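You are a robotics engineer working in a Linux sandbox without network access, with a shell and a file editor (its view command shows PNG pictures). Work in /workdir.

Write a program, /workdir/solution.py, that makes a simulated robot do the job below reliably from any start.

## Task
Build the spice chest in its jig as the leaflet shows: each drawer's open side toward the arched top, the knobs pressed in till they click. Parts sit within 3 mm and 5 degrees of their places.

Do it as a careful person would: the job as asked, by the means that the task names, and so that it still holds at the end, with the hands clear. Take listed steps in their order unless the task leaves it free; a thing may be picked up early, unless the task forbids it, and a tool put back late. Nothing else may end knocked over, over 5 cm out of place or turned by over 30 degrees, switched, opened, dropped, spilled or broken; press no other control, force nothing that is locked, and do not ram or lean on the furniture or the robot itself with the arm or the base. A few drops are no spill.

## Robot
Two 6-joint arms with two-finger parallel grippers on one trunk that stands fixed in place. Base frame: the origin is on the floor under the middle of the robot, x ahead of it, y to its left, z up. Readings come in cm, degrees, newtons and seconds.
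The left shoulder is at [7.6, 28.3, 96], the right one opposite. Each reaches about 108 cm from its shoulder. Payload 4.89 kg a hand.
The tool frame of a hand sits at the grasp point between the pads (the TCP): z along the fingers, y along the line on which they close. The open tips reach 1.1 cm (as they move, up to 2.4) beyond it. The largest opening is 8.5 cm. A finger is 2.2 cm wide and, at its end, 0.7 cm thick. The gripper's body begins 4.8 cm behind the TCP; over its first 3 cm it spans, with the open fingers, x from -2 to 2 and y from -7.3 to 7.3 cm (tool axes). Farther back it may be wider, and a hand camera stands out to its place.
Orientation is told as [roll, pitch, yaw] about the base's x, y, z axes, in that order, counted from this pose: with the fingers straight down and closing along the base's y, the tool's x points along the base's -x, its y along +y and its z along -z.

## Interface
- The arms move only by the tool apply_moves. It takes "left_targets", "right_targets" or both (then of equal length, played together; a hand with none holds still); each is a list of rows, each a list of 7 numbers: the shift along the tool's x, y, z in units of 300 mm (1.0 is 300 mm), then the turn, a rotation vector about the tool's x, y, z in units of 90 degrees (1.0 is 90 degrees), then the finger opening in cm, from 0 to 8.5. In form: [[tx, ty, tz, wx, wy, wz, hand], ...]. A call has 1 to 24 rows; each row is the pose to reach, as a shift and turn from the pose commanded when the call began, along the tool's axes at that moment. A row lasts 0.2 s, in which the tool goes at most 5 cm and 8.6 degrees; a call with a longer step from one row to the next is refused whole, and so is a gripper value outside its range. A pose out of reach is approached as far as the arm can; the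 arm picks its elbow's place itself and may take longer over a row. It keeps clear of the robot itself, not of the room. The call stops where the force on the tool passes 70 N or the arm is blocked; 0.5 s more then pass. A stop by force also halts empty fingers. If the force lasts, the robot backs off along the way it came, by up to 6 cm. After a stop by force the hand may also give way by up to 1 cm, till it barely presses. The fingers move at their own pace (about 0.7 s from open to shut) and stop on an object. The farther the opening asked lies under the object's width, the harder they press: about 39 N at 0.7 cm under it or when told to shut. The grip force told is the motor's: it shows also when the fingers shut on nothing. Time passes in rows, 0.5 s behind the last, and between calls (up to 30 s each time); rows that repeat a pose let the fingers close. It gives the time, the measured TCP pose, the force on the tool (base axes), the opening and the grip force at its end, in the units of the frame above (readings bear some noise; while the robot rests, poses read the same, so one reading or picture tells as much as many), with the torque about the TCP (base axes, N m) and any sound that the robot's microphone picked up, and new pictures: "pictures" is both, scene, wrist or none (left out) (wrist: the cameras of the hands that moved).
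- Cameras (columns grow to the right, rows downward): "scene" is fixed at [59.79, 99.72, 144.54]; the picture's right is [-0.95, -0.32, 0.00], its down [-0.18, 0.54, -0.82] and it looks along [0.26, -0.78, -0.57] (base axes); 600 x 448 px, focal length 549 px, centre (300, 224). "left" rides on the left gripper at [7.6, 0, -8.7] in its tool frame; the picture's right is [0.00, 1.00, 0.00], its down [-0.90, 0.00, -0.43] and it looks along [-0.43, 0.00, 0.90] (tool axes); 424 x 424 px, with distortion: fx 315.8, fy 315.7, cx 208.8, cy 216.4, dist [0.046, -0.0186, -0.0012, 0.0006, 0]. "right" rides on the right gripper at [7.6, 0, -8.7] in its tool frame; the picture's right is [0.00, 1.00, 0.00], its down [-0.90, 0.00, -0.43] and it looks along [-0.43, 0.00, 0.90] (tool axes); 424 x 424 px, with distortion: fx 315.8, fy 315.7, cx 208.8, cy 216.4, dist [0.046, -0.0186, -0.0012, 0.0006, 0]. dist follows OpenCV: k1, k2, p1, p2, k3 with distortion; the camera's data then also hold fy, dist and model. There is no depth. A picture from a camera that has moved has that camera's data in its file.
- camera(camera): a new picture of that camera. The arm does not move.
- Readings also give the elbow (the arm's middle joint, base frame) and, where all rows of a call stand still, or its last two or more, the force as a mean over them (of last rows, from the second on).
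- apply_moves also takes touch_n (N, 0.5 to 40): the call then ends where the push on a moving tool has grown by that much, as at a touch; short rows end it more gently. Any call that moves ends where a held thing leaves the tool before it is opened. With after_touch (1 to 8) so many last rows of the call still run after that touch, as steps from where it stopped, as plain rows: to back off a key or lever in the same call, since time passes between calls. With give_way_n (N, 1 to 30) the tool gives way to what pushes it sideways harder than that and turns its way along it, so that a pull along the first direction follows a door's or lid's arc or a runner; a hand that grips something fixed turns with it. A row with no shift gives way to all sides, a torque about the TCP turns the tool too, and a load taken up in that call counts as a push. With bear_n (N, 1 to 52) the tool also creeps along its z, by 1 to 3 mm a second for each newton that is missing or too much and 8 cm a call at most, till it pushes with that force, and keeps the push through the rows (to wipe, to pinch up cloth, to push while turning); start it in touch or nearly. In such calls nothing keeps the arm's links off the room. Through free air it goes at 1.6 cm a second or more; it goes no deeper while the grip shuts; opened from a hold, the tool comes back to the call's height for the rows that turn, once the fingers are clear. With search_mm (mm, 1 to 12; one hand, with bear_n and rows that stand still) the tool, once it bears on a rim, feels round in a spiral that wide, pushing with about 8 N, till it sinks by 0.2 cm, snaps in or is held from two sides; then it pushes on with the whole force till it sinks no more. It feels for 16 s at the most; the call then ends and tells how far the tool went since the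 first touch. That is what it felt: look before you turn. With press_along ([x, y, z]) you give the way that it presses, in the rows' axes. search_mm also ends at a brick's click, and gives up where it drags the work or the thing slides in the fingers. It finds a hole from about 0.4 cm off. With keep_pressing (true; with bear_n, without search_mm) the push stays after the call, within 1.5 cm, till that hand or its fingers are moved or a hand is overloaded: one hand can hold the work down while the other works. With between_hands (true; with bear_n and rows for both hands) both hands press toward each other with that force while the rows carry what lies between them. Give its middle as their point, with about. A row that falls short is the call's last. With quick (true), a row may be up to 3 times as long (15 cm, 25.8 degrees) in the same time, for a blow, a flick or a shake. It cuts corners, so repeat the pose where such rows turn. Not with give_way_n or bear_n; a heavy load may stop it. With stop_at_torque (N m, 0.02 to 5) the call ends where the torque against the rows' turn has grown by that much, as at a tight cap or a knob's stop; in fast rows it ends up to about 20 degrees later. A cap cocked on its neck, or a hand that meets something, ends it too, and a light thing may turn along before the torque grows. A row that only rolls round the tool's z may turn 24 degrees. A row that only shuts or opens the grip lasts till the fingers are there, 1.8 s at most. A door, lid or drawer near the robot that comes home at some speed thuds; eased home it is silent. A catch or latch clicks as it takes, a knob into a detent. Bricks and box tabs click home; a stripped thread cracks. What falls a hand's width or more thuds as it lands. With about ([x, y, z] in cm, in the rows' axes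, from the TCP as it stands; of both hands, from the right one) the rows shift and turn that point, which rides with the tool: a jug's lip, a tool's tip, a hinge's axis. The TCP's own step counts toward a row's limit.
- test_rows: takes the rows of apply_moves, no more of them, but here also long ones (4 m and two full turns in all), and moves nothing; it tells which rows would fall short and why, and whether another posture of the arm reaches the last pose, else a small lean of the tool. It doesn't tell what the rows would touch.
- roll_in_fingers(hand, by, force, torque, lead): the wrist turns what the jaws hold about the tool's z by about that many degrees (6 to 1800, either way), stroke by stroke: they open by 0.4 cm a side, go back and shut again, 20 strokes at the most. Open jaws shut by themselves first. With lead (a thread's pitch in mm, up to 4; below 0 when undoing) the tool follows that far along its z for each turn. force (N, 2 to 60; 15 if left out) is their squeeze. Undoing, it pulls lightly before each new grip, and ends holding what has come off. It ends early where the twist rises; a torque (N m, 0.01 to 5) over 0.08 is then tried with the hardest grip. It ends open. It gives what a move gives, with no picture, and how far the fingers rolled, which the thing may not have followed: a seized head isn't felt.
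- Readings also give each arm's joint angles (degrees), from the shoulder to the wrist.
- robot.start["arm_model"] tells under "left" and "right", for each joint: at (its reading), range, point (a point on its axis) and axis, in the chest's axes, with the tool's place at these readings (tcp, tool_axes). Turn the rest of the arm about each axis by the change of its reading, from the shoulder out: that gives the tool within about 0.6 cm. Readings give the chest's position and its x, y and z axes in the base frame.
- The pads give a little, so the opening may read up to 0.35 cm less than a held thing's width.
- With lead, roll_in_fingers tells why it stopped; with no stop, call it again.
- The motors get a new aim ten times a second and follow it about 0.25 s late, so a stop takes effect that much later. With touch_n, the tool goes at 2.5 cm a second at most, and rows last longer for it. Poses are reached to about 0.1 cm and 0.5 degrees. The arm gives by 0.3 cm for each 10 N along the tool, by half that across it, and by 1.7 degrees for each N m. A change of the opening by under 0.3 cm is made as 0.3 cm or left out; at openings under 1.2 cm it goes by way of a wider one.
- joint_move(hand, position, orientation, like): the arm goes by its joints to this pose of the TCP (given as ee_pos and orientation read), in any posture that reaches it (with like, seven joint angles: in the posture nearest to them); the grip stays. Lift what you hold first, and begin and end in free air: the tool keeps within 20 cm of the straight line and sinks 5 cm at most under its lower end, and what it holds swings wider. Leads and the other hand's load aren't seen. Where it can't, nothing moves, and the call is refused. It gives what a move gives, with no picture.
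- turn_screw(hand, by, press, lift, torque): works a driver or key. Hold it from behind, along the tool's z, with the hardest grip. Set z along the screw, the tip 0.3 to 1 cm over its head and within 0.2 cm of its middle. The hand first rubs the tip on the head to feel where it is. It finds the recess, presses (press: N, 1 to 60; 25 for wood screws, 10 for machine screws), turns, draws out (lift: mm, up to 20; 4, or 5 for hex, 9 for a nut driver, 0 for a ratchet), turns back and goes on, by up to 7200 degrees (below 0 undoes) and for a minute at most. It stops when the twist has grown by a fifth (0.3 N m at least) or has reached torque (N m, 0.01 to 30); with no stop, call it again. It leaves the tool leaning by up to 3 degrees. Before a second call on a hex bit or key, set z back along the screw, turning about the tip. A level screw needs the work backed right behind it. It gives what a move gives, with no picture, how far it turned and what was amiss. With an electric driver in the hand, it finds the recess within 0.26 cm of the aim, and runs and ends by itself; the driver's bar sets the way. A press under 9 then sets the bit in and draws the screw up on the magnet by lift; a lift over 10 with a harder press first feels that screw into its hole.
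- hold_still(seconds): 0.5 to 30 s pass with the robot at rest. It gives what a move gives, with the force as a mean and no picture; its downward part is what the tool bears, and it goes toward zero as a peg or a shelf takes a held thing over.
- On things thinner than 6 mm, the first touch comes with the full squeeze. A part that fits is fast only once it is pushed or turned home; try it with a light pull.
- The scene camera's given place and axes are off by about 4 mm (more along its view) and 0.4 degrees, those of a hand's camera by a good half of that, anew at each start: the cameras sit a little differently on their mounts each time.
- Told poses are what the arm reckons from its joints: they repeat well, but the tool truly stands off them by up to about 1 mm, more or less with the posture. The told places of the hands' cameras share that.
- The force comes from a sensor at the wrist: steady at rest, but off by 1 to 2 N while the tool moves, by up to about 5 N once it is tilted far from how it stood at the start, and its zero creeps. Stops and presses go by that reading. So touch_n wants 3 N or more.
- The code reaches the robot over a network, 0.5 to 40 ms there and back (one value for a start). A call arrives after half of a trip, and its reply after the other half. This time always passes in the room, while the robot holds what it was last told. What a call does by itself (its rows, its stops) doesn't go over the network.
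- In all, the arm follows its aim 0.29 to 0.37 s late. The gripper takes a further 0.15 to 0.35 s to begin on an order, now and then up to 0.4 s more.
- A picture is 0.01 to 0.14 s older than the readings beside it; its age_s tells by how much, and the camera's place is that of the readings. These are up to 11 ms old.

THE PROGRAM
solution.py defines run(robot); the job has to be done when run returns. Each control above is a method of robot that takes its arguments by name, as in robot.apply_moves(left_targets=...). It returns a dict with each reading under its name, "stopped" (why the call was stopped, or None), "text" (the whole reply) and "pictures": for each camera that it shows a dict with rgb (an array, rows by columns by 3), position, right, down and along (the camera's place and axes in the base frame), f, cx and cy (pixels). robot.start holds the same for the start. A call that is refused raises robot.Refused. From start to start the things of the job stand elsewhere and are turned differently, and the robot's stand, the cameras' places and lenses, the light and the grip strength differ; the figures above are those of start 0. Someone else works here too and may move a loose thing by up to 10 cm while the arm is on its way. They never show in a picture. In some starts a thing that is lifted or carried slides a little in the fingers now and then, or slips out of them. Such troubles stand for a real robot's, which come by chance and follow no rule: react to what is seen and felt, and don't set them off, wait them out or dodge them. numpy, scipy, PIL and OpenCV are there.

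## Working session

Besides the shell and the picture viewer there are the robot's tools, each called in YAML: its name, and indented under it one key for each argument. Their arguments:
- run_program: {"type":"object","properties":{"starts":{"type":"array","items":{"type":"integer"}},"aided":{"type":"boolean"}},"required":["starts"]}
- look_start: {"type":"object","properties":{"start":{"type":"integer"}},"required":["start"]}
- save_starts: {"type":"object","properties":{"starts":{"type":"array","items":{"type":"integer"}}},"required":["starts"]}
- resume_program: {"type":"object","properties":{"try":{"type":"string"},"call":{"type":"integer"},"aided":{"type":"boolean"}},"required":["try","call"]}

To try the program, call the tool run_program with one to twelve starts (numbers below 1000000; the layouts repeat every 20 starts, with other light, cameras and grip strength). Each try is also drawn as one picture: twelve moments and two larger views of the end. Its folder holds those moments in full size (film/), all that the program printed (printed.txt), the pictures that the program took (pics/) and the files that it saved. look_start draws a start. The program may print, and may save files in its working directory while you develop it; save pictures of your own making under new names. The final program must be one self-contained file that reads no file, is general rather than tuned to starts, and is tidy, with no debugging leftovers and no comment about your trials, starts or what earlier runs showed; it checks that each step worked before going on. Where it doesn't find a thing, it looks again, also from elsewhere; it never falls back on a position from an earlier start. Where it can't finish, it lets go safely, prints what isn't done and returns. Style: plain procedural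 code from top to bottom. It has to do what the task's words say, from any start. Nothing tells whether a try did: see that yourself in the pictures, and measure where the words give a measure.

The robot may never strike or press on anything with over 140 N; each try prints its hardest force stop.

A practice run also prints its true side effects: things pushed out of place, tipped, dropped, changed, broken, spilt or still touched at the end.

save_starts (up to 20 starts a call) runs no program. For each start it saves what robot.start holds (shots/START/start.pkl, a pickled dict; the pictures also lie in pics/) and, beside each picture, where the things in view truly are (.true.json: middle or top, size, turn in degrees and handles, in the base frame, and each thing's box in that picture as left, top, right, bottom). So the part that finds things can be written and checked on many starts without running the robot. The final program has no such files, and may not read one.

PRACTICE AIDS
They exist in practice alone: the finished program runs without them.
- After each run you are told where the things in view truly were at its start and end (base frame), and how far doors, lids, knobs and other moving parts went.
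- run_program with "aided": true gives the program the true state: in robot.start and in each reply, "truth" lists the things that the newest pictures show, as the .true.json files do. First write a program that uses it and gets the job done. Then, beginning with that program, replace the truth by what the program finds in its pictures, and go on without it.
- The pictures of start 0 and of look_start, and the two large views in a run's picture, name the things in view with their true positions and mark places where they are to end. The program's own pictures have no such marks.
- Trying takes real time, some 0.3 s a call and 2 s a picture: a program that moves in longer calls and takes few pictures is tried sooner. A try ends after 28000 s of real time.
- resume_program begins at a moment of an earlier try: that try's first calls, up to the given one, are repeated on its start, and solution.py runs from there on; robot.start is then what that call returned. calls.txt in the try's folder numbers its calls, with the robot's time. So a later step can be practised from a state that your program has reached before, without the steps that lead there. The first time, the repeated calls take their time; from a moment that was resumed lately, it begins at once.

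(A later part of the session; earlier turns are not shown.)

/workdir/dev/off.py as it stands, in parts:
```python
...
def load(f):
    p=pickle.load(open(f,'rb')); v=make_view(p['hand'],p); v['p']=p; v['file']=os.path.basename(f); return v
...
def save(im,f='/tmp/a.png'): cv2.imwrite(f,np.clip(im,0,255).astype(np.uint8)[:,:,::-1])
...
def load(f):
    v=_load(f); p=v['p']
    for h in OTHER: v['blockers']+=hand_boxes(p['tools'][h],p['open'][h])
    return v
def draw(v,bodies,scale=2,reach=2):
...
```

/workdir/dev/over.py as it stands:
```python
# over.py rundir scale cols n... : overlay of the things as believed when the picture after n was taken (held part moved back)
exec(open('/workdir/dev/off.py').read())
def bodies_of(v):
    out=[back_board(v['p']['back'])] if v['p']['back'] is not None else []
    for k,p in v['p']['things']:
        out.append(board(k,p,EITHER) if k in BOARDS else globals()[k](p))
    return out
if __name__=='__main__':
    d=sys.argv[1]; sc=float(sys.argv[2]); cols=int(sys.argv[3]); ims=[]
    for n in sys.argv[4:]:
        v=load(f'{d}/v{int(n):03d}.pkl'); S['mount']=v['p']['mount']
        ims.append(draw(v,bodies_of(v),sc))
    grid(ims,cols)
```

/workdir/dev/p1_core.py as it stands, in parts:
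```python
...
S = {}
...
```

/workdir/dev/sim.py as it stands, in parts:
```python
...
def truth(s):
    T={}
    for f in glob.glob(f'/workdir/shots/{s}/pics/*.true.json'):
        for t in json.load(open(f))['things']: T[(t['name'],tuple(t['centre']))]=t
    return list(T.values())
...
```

```bash
cd /workdir; cut -c1-330 runs/014_start27/log.txt | sed -n 12,42p | sed 's/stopped in row/ST/; s/the force on the tool changed by as much as was asked; the commanded pose now lies on the row.s line, as far along as the tool got//'; grep -h "left the tool\|slid" runs/014*/calls.txt runs/014*/printed.txt | cut -c1-200; head -30 runs/014_start27/printed.txt | cut -c1-400
```

```text
68s p14 before pick 0.99 145.00 [ 0.04  0.03  0.01  0.    0.   -0.  ]
73s p14 gripped 1.00 [-0.16 -0.05  0.23] [ 0.04 -0.03 -0.01]
79s p14 lifted None 1.00 [-0.13 -0.21 -1.18] [ 0.05  0.02 -0.01]
89s p16 held 0.78 376.00 [0.03 0.03 0.06] [-0.05 -0.12  0.09] (0.93)
91s p18 held 0.78 377.00 [-0.01  0.03  0.  ] [-0.04  0.04  0.08] (0.78)
91s p18 aim off [ 0.05  0.02 -0.08] [-0.02  0.02  0.03] seat [ 0.   11.66  7.2 ]
94s p18 probe 0 None [ 0.39 -0.61  0.64] [-0.04  0.05  0.02] [0.   0.02 0.02] [0.08 0.02 0.03]
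96s p18 down None [-0.03  0.06 -0.01] [ 0.22 -0.04  0.54] [-0.04  0.05  0.01]
100s p20 PLACED left side 0.84 [-0.01  0.03  0.  ] [-0.17  0.    0.07]
100s p20 grasp side tilt -8 offset 0 depth 1.00 flip 0 lean 0
106s p21 before pick 0.99 145.00 [ 0.02  0.01  0.01  0.   -0.   -0.  ]
111s p21 gripped 1.00 [-0.16 -0.36  0.13] [ 0.08 -0.01 -0.01]
116s p21 lifted None 1.00 [-0.6  -0.32 -1.06] [ 0.06 -0.06 -0.03]
131s p23 held 0.83 263.00 [ 0.04 -0.03 -0.01] [ 0.02  0.19 -0.03] (0.55 0.85)
133s p25 held 0.81 268.00 [-0.   -0.01 -0.  ] [0.03 0.04 0.09] (0.61 0.80)
133s p25 aim off [-0.11 -0.01 -0.01] [-0.18 -0.06 -0.09] seat [  0.   -11.67   7.2 ]
136s p25 probe 0 None [2.61 0.04 4.72] [-0.12  0.11  0.01] [0.02 0.05 0.2 ] [-0.18  0.04  0.01]
140s p27 held 0.74 269.00 [ 0.07 -0.01  0.02] [0.02 1.7  0.13] (0.51 0.77)
140s p27 aim off [0.01 0.06 0.06] [-0.19  1.64 -0.05] seat [  0.   -11.67   7.2 ]
143s p27 probe 1 None [-0.3   0.3   0.47] [-0.04 -0.01  0.01] [-0.02 -0.01 -0.03] [ 0.3   0.04 -0.07]
145s p27 down None [-0.05 -0.02 -0.04] [-0.34  0.57  0.75] [-0.1   0.   -0.01]
149s p29 PLACED right side 0.81 [-0.02  0.02 -0.03] [ 0.23  0.02 -0.1 ]
149s p29 grasp end tilt 0 offset 8 depth 1.00 flip 0 lean 5
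154s p30 before pick 0.90 119.00 [-0.01 -0.02 -0.    0.   -0.   -0.  ]
160s p30 gripped 1.00 [-0.44  0.19  0.42] [ 0.03  0.06 -0.01]
166s p30 lifted None 1.00 [-0.56 -0.29 -1.4 ] [ 0.15 -0.08  0.  ]
172s p32 held 0.35 415.00 [-0.19 -0.05 -0.39] [-0.01  0.4  -0.15] (0.47 0.23 0.91)
174s p34 held 0.16 431.00 [-0.02 -0.   -0.02] [-0.    0.11  0.15] (0.42 0.20 0.97)
174s p34 aim off [-0.08 -0.16  0.01] [-0.3   0.03  0.  ] seat [5.78 0.06 7.2 ]
177s p34 probe 0 None [0.75 0.14 0.83] [ 0.01 -0.04 -0.02] [-0.02 -0.09  0.13] [-0.4   0.03  0.  ]
179s p34 down ST 8 (left hand):  [ 0.   -0.11  5.12] [-1.3   0.2  -1.99] [-0.01 -0.02  0.  ]
Traceback (most recent call last):
  File "solution.py", line 1030, in run
    place_board(name)
    ~~~~~~~~~~~^^^^^^
  File "solution.py", line 995, in place_board
    watched = set_in("left", part, place, 0.7 if kind == "side" else CHEST_HEIGHT, along + np.array((65, 50, 80, 35) if yaw % 180 == 0 else (10, 25, 40)))
  File "solution.py", line 984, in set_in
    raise Trouble("the part does not go in")
<run_path>.Trouble: the part does not go in
```

View /workdir/runs/014_start27/film.png

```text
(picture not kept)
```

```bash
cd /workdir/dev; python3 over.py ../runs/014_start27 1.5 2 31 32 33 34
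```

```text
(no output)
```

View /tmp/a.png

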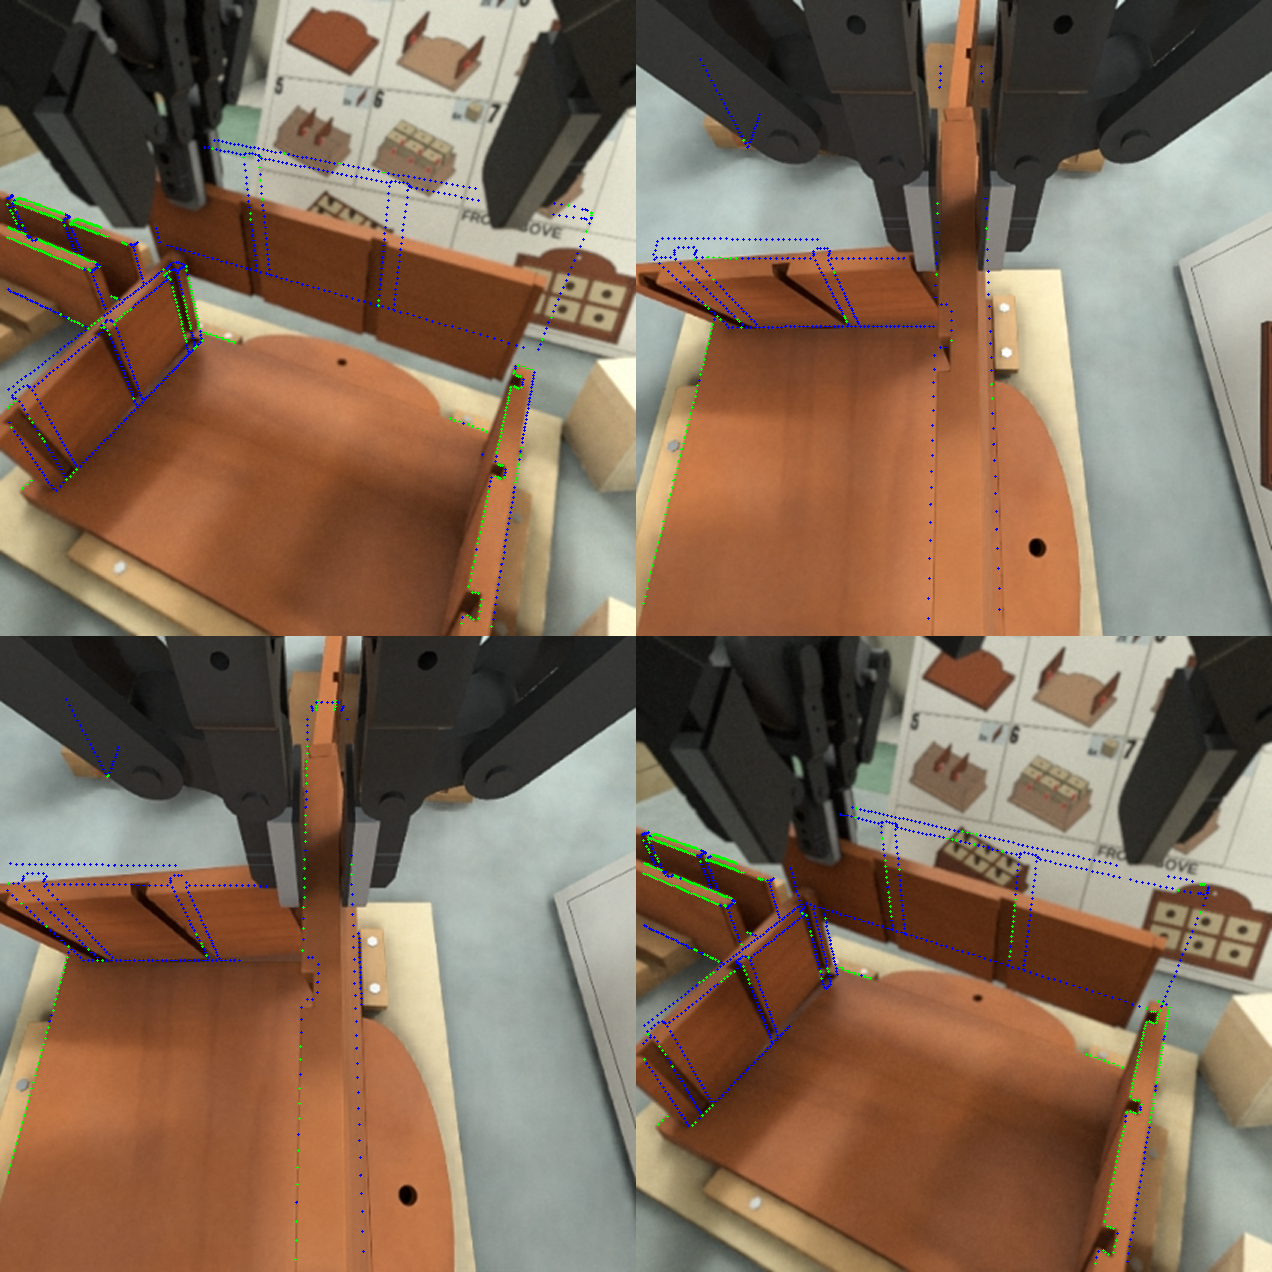

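```bash
cd /workdir; for s in 20 31; do echo == $s; sed 's/stopped in row/ST/; s/the force on the tool changed by as much as was asked; the commanded pose now lies on the row.s line, as far along as the tool got//' runs/014_start$s/log.txt | grep -A22 "grasp end" | head -34 | cut -c1-200; done; grep -h " held " runs/014_start2[24]/log.txt | cut -c1-90
```

```text
== 20
144s p27 grasp end tilt 12 offset 0 depth 1.00 flip 0 lean 0
150s p28 before pick 0.96 167.00 [-0.11  0.03 -0.01  0.   -0.    0.  ]
155s p28 gripped 1.00 [ 1.22 -0.49 -0.23] [ 0.08  0.05 -0.03]
160s p28 lifted None 1.00 [ 0.14 -0.69 -2.  ] [0.04 0.01 0.  ]
166s p30 held 0.81 360.00 [0.05 0.11 0.04] [-0.05 -0.08  0.08] (0.75 0.76 0.66)
168s p32 held 0.83 350.00 [-0.04 -0.    0.02] [-0.06 -0.02  0.06] (0.82 0.79 0.73)
168s p32 aim off [-0.01  0.04  0.01] [-0.16 -0.18  0.1 ] seat [ 5.79 -0.02  7.2 ]
171s p32 probe 0 None [0.27 0.18 0.33] [-0.02  0.03  0.01] [-0.02 -0.   -0.  ] [-0.16 -0.18  0.1 ]
177s p32 down None [-0.02 -0.01  0.01] [0.   0.39 1.8 ] [-0.2   0.01  0.  ]
180s p34 PLACED top end board 0.92 [-0.05  0.01  0.01] [-0.04 -0.09  0.15]
180s p34 grasp end tilt 0 offset 0 depth 1.00 flip 0 lean 0
188s p35 before pick 0.97 188.00 [-0.06  0.07 -0.   -0.   -0.   -0.  ]
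194s p35 gripped 1.00 [0.2  0.58 0.42] [-0.06 -0.04  0.  ]
199s p35 lifted None 1.00 [ 0.19  0.42 -1.05] [-0.06  0.01 -0.01]
214s p37 held 0.79 327.00 [ 0.16 -0.09  0.09] [-0.06  0.05  0.05] (0.22 0.83 0.72 0.89)
216s p39 held 0.78 315.00 [ 0.02  0.05 -0.  ] [-0.04  0.04  0.06] (0.50 0.82 0.66 0.90)
216s p39 aim off [-0.02  0.04  0.03] [0.06 0.18 0.13] seat [-5.79  0.01  7.2 ]
220s p39 probe 0 None [ 0.5  -0.8   5.41] [-0.27  0.03 -0.04] [-0.02  0.02  0.13] [ 0.36 -0.62  0.13]
223s p41 held 0.78 321.00 [-0.03 -0.02  0.  ] [-0.04 -0.32  0.04] (0.47 0.87 0.61 0.90)
223s p41 aim off [-0.02  0.    0.04] [ 0.16 -0.54  0.12] seat [-5.8   0.02  7.2 ]
226s p41 probe 1 None [ 0.38 -0.12  6.52] [ 0.18 -0.13  0.13] [0.02 0.01 0.35] [ 0.17  0.25 -0.18]
229s p43 held 0.78 316.00 [ 0.02  0.02 -0.  ] [-0.05  0.07  0.09] (0.50 0.87 0.62 0.93)
229s p43 aim off [ 0.04 -0.01  0.03] [-0.05 -0.08 -0.31] seat [-5.8   0.03  7.2 ]
232s p43 probe 2 None [ 0.6  -0.01  3.62] [-0.33 -0.06 -0.05] [0.06 0.03 0.09] [ 0.05 -0.58  0.09]
236s p43 down ST 12 (left hand):  [0.07 0.03 3.37] [ 0.81 -0.74 -1.79] [ 0.01  0.   -0.01]
240s p45 held 0.36 335.00 [ 0.01  0.02 -0.09] [ 0.01 -1.61 -0.  ] (1.00 0.40 0.08 0.11)
240s p45 aim off [0.01 0.03 0.01] [ 0.   -1.79 -0.26] seat [-5.84  0.08  7.2 ]
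243s p45 probe 3 None [-0.55 -0.06 -0.05] [ 0.02 -0.04 -0.01] [-0.09 -0.04  0.11] [ 0.11 -0.19 -0.17]
246s p45 down ST 11 (left hand):  [-0.11 -0.    3.91] [-1.01 -0.23  0.7 ] [-0.01 -0.16  0.01]
250s p47 held 0.54 337.00 [-0.07 -0.   -0.1 ] [ 0.01 -1.17  0.07] (0.99 0.16 0.02 0.02)
250s p47 aim off [-0.08 -0.05 -0.07] [ 0.01 -1.16  0.47] seat [-5.82  0.08  7.2 ]
254s p47 probe 4 None [-0.52  0.12  0.21] [-0.03 -0.08 -0.01] [0.07 0.07 0.01] [ 0.11  0.14 -0.04]
257s p47 down ST 12 (left hand):  [0.01 0.05 3.69] [-0.11 -0.11  0.59] [ 0.06 -0.09 -0.02]
== 31
141s p27 grasp end tilt 36 offset 1.80 depth 0.30 flip 0 lean 0
149s p28 before pick 0.99 161.00 [ 0.02  0.02  0.   -0.    0.    0.  ]
155s p28 gripped 0.99 [-1.73 -0.49  0.37] [ 0.04 -0.04  0.17]
160s p28 lifted None 0.99 [-1.15 -0.33 -1.03] [ 0.08 -0.05  0.11]
166s p30 held 0.93 339.00 [-0.04  0.01  0.08] [ 0.04 -0.03 -0.06] (0.78 1.00 0.95)
169s p32 held 0.93 359.00 [-0.02 -0.01  0.01] [ 0.01 -0.02 -0.05] (0.82 1.00 0.90)
169s p32 aim off [-0.05 -0.03 -0.05] [ 0.03 -0.02  0.06] seat [5.83 0.01 7.2 ]
172s p32 probe 0 None [-0.01 -0.23  0.07] [ 0.08 -0.02  0.01] [-0.01 -0.    0.  ] [ 0.03 -0.02  0.06]
177s p32 down None [-0.01 -0.03  0.01] [-0.56 -0.11  1.68] [-0.14 -0.07  0.05]
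181s p34 PLACED top end board 0.95 [ 0.03 -0.06  0.01] [ 0.06 -0.03  0.  ]
181s p34 grasp end tilt 0 offset 0 depth 1.00 flip 0 lean 0
189s p35 before pick 1.00 175.00 [ 0.02 -0.05 -0.   -0.    0.   -0.  ]
195s p35 gripped 0.99 [ 0.16 -0.05  0.31] [-0.03  0.03  0.  ]
200s p35 lifted None 0.99 [ 0.13  0.15 -1.41] [-0.02 -0.04 -0.02]
212s p37 held 0.84 309.00 [0.2  0.07 0.05] [-0.14  0.26 -0.11] (0.90 0.98 0.74 0.92)
214s p39 held 0.79 322.00 [-0.   -0.   -0.02] [-0.07 -0.04 -0.01] (0.90 0.87 0.60 0.92)
214s p39 aim off [ 0.02 -0.   -0.06] [ 0.12  0.19 -0.05] seat [-5.71 -0.01  7.2 ]
217s p39 probe 0 None [-0.88  0.75  3.67] [-0.38  0.07 -0.05] [0.04 0.02 0.18] [ 0.02 -0.41 -0.05]
220s p39 down ST 13 (left hand):  [ 0.   -0.01  3.17] [-0.51 -0.03 -1.14] [-0.03 -0.13 -0.02]
225s p41 held 0.35 328.00 [ 0.05  0.03 -0.1 ] [ 0.01 -0.72  0.05] (0.94 0.41 0.14 0.10)
225s p41 aim off [0.05 0.07 0.01] [ 0.1  -0.83 -0.05] seat [-5.71  0.02  7.2 ]
228s p41 probe 1 None [ 0.21  0.16 -0.16] [0.01 0.   0.02] [ 0.01 -0.07  0.06] [ 0.2   0.07 -0.05]
232s p41 down ST 14 (left hand):  [ 0.08 -0.03  2.83] [ 0.15 -1.39 -0.5 ] [-0.01 -0.05 -0.03]
236s p43 held 0.55 334.00 [ 0.03  0.01 -0.11] [ 0.   -0.42 -0.  ] (0.86 0.22 0.06 0.03)
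236s p43 aim off [-0.03  0.06 -0.12] [-0.11 -0.45  0.01] seat [-5.71  0.04  7.2 ]
240s p43 probe 2 None [0.2  0.03 0.24] [-0.02  0.   -0.01] [0.   0.02 0.01] [-0.21  0.05  0.01]
244s p43 down ST 19 (left hand):  [0.08 0.02 1.02] [ 0.36 -0.28  1.25] [ 0.07 -0.21 -0.04]
249s p45 held 0.59 330.00 [0.06 0.02 0.04] [-0.01 -0.18  0.01] (0.91 0.17 0.04 0.02)
249s p45 aim off [-0.04 -0.02  0.09] [-0.12 -0.52  0.13] seat [-5.71  0.03  7.2 ]
252s p45 probe 3 None [ 0.13 -0.11  0.01] [0.02 0.09 0.  ] [-0.16  0.03  0.05] [-0.12 -0.52  0.13]
257s p45 down ST 20 (left hand):  [-0.01 -0.03  0.97] [-0.03  0.05  1.31] [ 0.02 -0.07 -0.01]
262s p47 held 0.59 332.00 [-0.01 -0.01  0.  ] [-0.01  0.1   0.08] (0.86 0.24 0.12 0.02)
262s p47 aim off [-0.15 -0.02  0.05] [-0.02 -0.12  0.15] seat [-5.71 -0.01  7.2 ]
96s p16 held 0.84 381.00 [-0.06 -0.04 -0.01] [-0.02 -0.18  0.05] (0.93)
98s p18 held 0.86 376.00 [-0.    0.03  0.  ] [-0.01 -0.14  0.06] (0.88)
137s p23 held 0.67 273.00 [0.1  0.05 0.03] [-0.01  0.26 -0.05] (0.91 0.94)
139s p25 held 0.67 276.00 [ 0.02 -0.01 -0.02] [-0.02 -0.18  0.11] (0.90 0.92)
171s p30 held 0.92 357.00 [-0.03 -0.    0.05] [-0.02  0.17 -0.05] (0.64 0.98 0.96)
173s p32 held 0.93 383.00 [-0.01  0.   -0.02] [-0.02  0.01 -0.06] (0.65 0.95 0.96)
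218s p37 held 0.83 325.00 [0.21 0.09 0.06] [-0.11  0.02 -0.02] (0.55 0.94 0.55 0.90)
220s p39 held 0.78 338.00 [ 0.01  0.01 -0.01] [-0.06 -0.05  0.01] (0.77 0.93 0.44 0.92)
226s p41 held 0.79 339.00 [0.   0.01 0.01] [-0.07  0.05  0.07] (0.88 0.94 0.44 0.92)
232s p43 held 0.81 339.00 [ 0.   -0.01  0.  ] [-0.07  0.55  0.09] (0.92 0.90 0.45 0.92)
270s p48 held 0.91 331.00 [-0.06 -0.02  0.04] [0.03 0.34 0.04] (0.33 0.85 0.57 0.80 0.83)
272s p50 held 0.90 341.00 [ 0.01 -0.01 -0.03] [0.03 0.01 0.04] (0.33 0.87 0.57 0.81 0.85)
312s p55 held 0.86 230.00 [-0.03 -0.06  0.04] [-0.07  0.01  0.05] (0.33 0.81 0.92 0.81 0.9
314s p57 held 0.83 229.00 [-0.02  0.02 -0.  ] [-0.06  0.08  0.01] (0.90 0.78 0.92 0.79 0.9
368s p62 held 0.85 231.00 [-0.07 -0.03  0.07] [-0.07 -0.31 -0.04] (0.23 0.78 0.85 0.85 0.9
371s p64 held 0.83 231.00 [0.01 0.02 0.  ] [-0.04  0.16 -0.06] (0.25 0.79 0.84 0.92 0.92 0
86s p16 held 0.76 389.00 [-0.02  0.09  0.07] [-0.06 -0.06  0.09] (0.88)
88s p18 held 0.63 390.00 [-0.03  0.02 -0.03] [-0.02  0.09  0.08] (0.78)
127s p23 held 0.81 279.00 [ 0.08 -0.08  0.02] [-0.01 -0.29  0.03] (0.96 0.78)
129s p25 held 0.79 285.00 [-0.   -0.03 -0.02] [0.01 0.01 0.08] (0.95 0.85)
160s p30 held 0.88 373.00 [0.07 0.02 0.11] [-0.12 -0.08 -0.09] (0.85 0.96 0.81)
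162s p32 held 0.91 395.00 [ 0.01 -0.   -0.04] [-0.11 -0.   -0.06] (0.65 0.94 0.84)
207s p37 held 0.80 311.00 [ 0.13  0.03 -0.05] [-0.03  0.15  0.07] (0.52 0.82 0.77 0.83)
209s p39 held 0.71 326.00 [ 0.02 -0.01 -0.01] [-0.01  0.01  0.07] (0.48 0.73 0.67 0.80)
245s p44 held 0.69 337.00 [ 0.02  0.05 -0.07] [-0.02  0.23  0.04] (0.11 0.86 0.69 0.69 0.7
247s p46 held 0.77 354.00 [-0.   -0.01 -0.02] [-0.02  0.01  0.12] (0.11 0.88 0.61 0.72 0.7
281s p51 held 0.70 197.00 [-0.05 -0.09  0.05] [ 0.04 -0.41 -0.07] (0.46 0.80 0.93 0.75 0.8
283s p53 held 0.79 185.00 [ 0.07  0.04 -0.01] [0.04 0.14 0.09] (0.59 0.81 0.93 0.76 0.88 0
297s p55 held 0.44 200.00 [-0.02 -0.03 -0.37] [-0.    0.53  0.07] (0.53 0.81 0.91 0.73 0.8
311s p57 held 0.47 198.00 [-0.05  0.   -0.01] [-0.    0.03  0.06] (0.59 0.84 0.92 0.78 0.9
326s p59 held 0.81 190.00 [ 0.02  0.02 -0.29] [0.05 0.08 0.04] (0.58 0.79 0.93 0.75 0.90 0
367s p64 held 0.72 185.00 [ 0.08 -0.03  0.02] [0.04 0.06 0.07] (0.29 0.82 0.91 0.72 0.93 0
370s p66 held 0.80 182.00 [-0.   -0.01 -0.  ] [0.03 0.   0.07] (0.31 0.85 0.89 0.73 0.91 0
```

```bash
cd /workdir/dev; cat > /tmp/z.py <<'E'
exec(open('/workdir/dev/over.py').read().split("if __name__")[0])
ims=[]
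for d,n,nx in (('014_start20',38,39),('014_start20',39,40)):
    v=load(f'../runs/{d}/v{n:03d}.pkl'); S['mount']=v['p']['mount']
    im=draw(v,bodies_of(v),3); ims.append(im[150:1050,300:1000] if n==38 else im[150:1050,0:1272])
save(np.hstack(ims))
E
python3 /tmp/z.py
```

```text
(no output)
```

View /tmp/a.png

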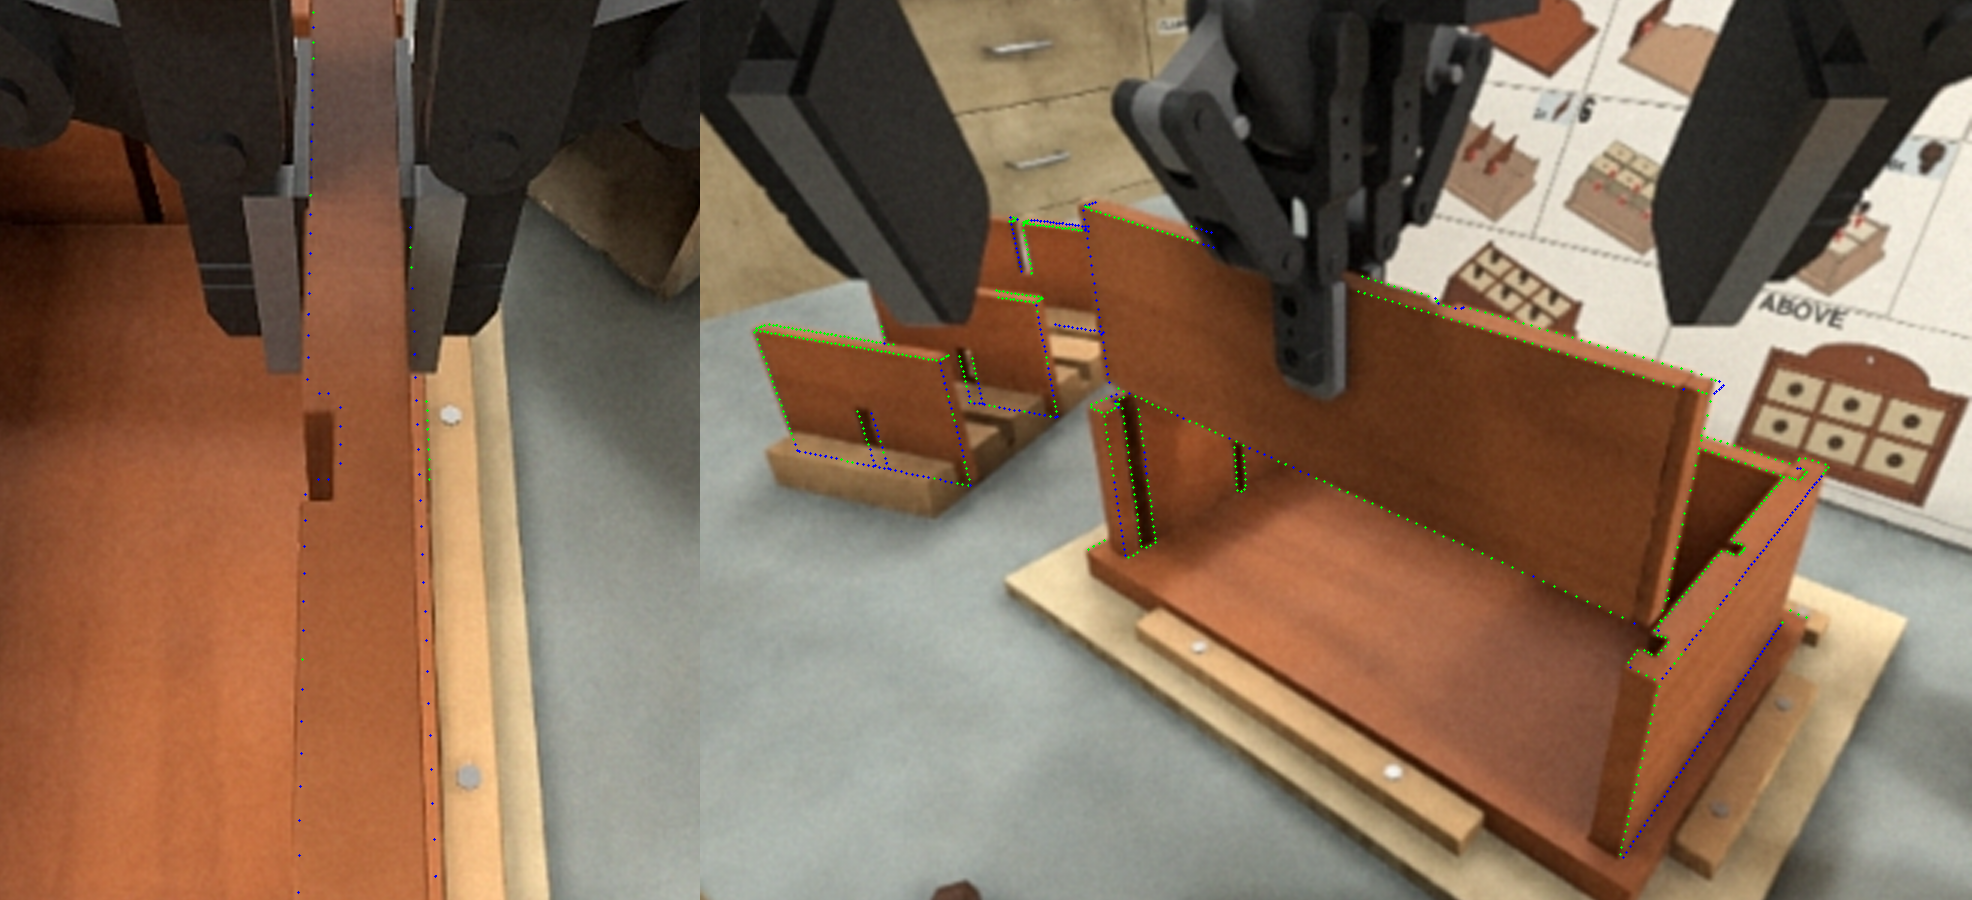

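```bash
cd /workdir/dev; ls; ls ../shots; cat > /tmp/t.py <<'E'
exec(open('/workdir/dev/sim.py').read())
jy=pickle.load(open('/workdir/dev/jy.pkl','rb'))
for s in range(20):
    T=truth(s)
    print(s,'jy %.0f'%jy[s],'D',[(round(t['centre'][0]),round(t['centre'][1]-jy[s]),round(t['yaw'])) for t in T if t['name']=='spice drawer'],'K',[(round(t['centre'][0]),round(t['centre'][1]-jy[s]),t['centre'][2],round(t.get('yaw',0)),round(t.get('tilt',0))) for t in T if 'knob' in t['name']])
print([t for t in truth(0) if 'knob' in t['name']][0], set(t['name'] for s in range(20) for t in truth(s)))
E
python3 /tmp/t.py | tr -d ' ' 
```

```text
base0.py
dbg.py
ex1.py
ex2.py
ex3.py
ex4.py
ex5.py
ex6.py
ex7.py
ex8.py
jy.pkl
m1.py
m2.py
mk.sh
mont.py
off.py
over.py
p1_core.py
p2_vision.py
p3_fit.py
p4_parts.py
p5_plan.py
p6_survey.py
p7_boards.py
show.py
sim.py
0
1
10
11
12
13
14
15
16
17
18
19
2
3
4
5
6
7
8
9
0jy16D[(70,-14,-48),(82,-26,122),(95,-49,13),(91,-25,-106),(92,-34,-168),(82,-41,4)]K[(98,-24,75.0,179,90),(64,2,75.0,148,90),(104,-24,75.0,173,88)]
1jy6D[(80,-18,-178),(92,-21,-163),(107,-49,-180),(101,-32,177),(70,-46,-158),(81,-53,-173)]K[(90,-33,75.0,-62,90),(92,-29,75.0,-2,90),(88,-43,75.0,-95,88)]
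2jy1D[(80,-49,35),(110,-34,-138),(84,-39,-57),(67,-7,46),(84,-25,-93),(94,-52,-95)]K[(99,-30,75.0,29,90),(88,-49,75.0,-177,90),(70,-19,75.0,109,88)]
3jy-0D[(68,-43,46),(89,-20,82),(70,-9,19),(90,-48,86),(109,-26,-122),(82,-47,85)]K[(93,-38,75.0,140,90),(62,-23,75.6,35,0),(90,-32,75.0,149,90)]
4jy6D[(86,-25,122),(108,-39,-119),(89,-35,-140),(99,-28,177),(75,-44,-142),(95,-48,55)]K[(97,-20,75.0,156,90),(86,-18,74.8,26,74),(80,-21,74.8,-26,73)]
5jy5D[(92,-22,-112),(86,-32,112),(87,-42,-63),(101,-14,89),(98,-35,-92),(101,-48,-170)]K[(77,-47,75.0,-27,90),(71,-20,75.0,-139,90),(62,-14,75.6,-11,0)]
6jy6D[(70,-12,-22),(81,-52,64),(85,-25,-179),(97,-29,-86),(72,-47,94),(103,-41,50)]K[(74,-39,75.0,-14,90),(87,-18,74.8,-98,74),(66,-38,75.0,85,90)]
7jy6D[(79,-19,178),(78,-51,31),(88,-31,52),(97,-20,-59),(88,-41,154),(107,-38,-19)]K[(66,-43,75.0,57,90),(68,-35,75.0,71,90),(62,-37,75.0,61,88)]
8jy11D[(80,-20,112),(75,-53,-41),(97,-50,22),(92,-29,-160),(105,-30,13),(102,-40,-130)]K[(62,-3,75.0,-116,90),(72,-30,74.8,69,74),(85,-51,75.0,127,90)]
9jy38D[(65,-43,179),(106,-80,165),(92,-63,-175),(103,-64,-73),(77,-77,-28),(89,-81,-147)]K[(75,-64,75.0,-27,90),(101,-55,75.0,142,90),(71,-31,74.8,-29,73)]
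10jy16D[(69,-18,-20),(74,-44,-133),(81,-55,-126),(90,-26,154),(88,-36,-38),(103,-38,-56)]K[(82,-26,75.0,-174,90),(62,-4,75.0,-161,90),(99,-46,75.0,1,88)]
11jy-4D[(96,-53,-64),(99,-32,-95),(83,-45,-166),(68,0,39),(87,-34,-174),(97,-43,84)]K[(66,-23,75.0,126,90),(88,-19,75.0,-34,90),(70,-43,75.0,165,88)]
12jy11D[(90,-38,-178),(69,-14,85),(110,-36,-154),(67,2,60),(94,-24,-40),(72,-49,-10)]K[(71,-7,75.0,162,90),(83,-34,75.0,138,90),(65,-34,75.0,-10,88)]
13jy7D[(92,-28,155),(96,-36,179),(87,-40,91),(105,-39,-121),(74,-50,64),(88,-52,-5)]K[(68,4,75.0,-131,90),(63,-19,75.6,-107,0),(99,-25,75.0,56,90)]
14jy-4D[(73,-50,-73),(104,-17,140),(66,-39,95),(97,-43,-97),(70,-13,67),(107,-32,-16)]K[(63,-26,75.6,-2,0),(76,-26,75.0,99,90),(99,-51,75.0,-70,90)]
15jy6D[(83,-53,157),(92,-42,180),(82,-23,-123),(69,-7,-127),(103,-29,-53),(67,-42,13)]K[(67,2,75.0,11,90),(65,-23,75.6,-150,0),(94,-17,74.8,-29,74)]
16jy1D[(67,9,164),(68,-14,157),(84,-40,-105),(86,-19,170),(104,-31,-2),(96,-42,19)]K[(65,-28,75.6,-119,0),(103,-44,75.0,-61,90),(63,-33,75.0,-107,90)]
17jy-4D[(84,-20,-145),(64,-33,84),(89,-31,13),(93,-21,-90),(75,-44,148),(109,-42,-143)]K[(91,-45,75.0,-162,90),(74,-13,75.9,163,90),(87,-38,75.0,12,90)]
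18jy12D[(83,-48,-172),(108,-39,134),(97,-48,-107),(103,-17,86),(97,-31,139),(83,-25,79)]K[(72,5,75.0,-78,90),(66,-20,74.8,78,74),(82,-38,75.0,-149,88)]
19jy6D[(71,7,71),(90,-36,-40),(68,-46,102),(95,-21,-61),(82,-28,89),(101,-31,33)]K[(65,-15,75.0,57,90),(69,-4,74.8,-16,73),(63,-9,75.0,-6,88)]
{'name':'turnedknob','centre':[98.1,-7.4,75.0],'size':[2.0,2.0,3.2],'yaw':179.0,'tilt':90,'foot_top_z':[74.0,76.0]}{'sideboard','turnedknob','notchedshelfboard','divider','spicedrawer','endboard'}
```

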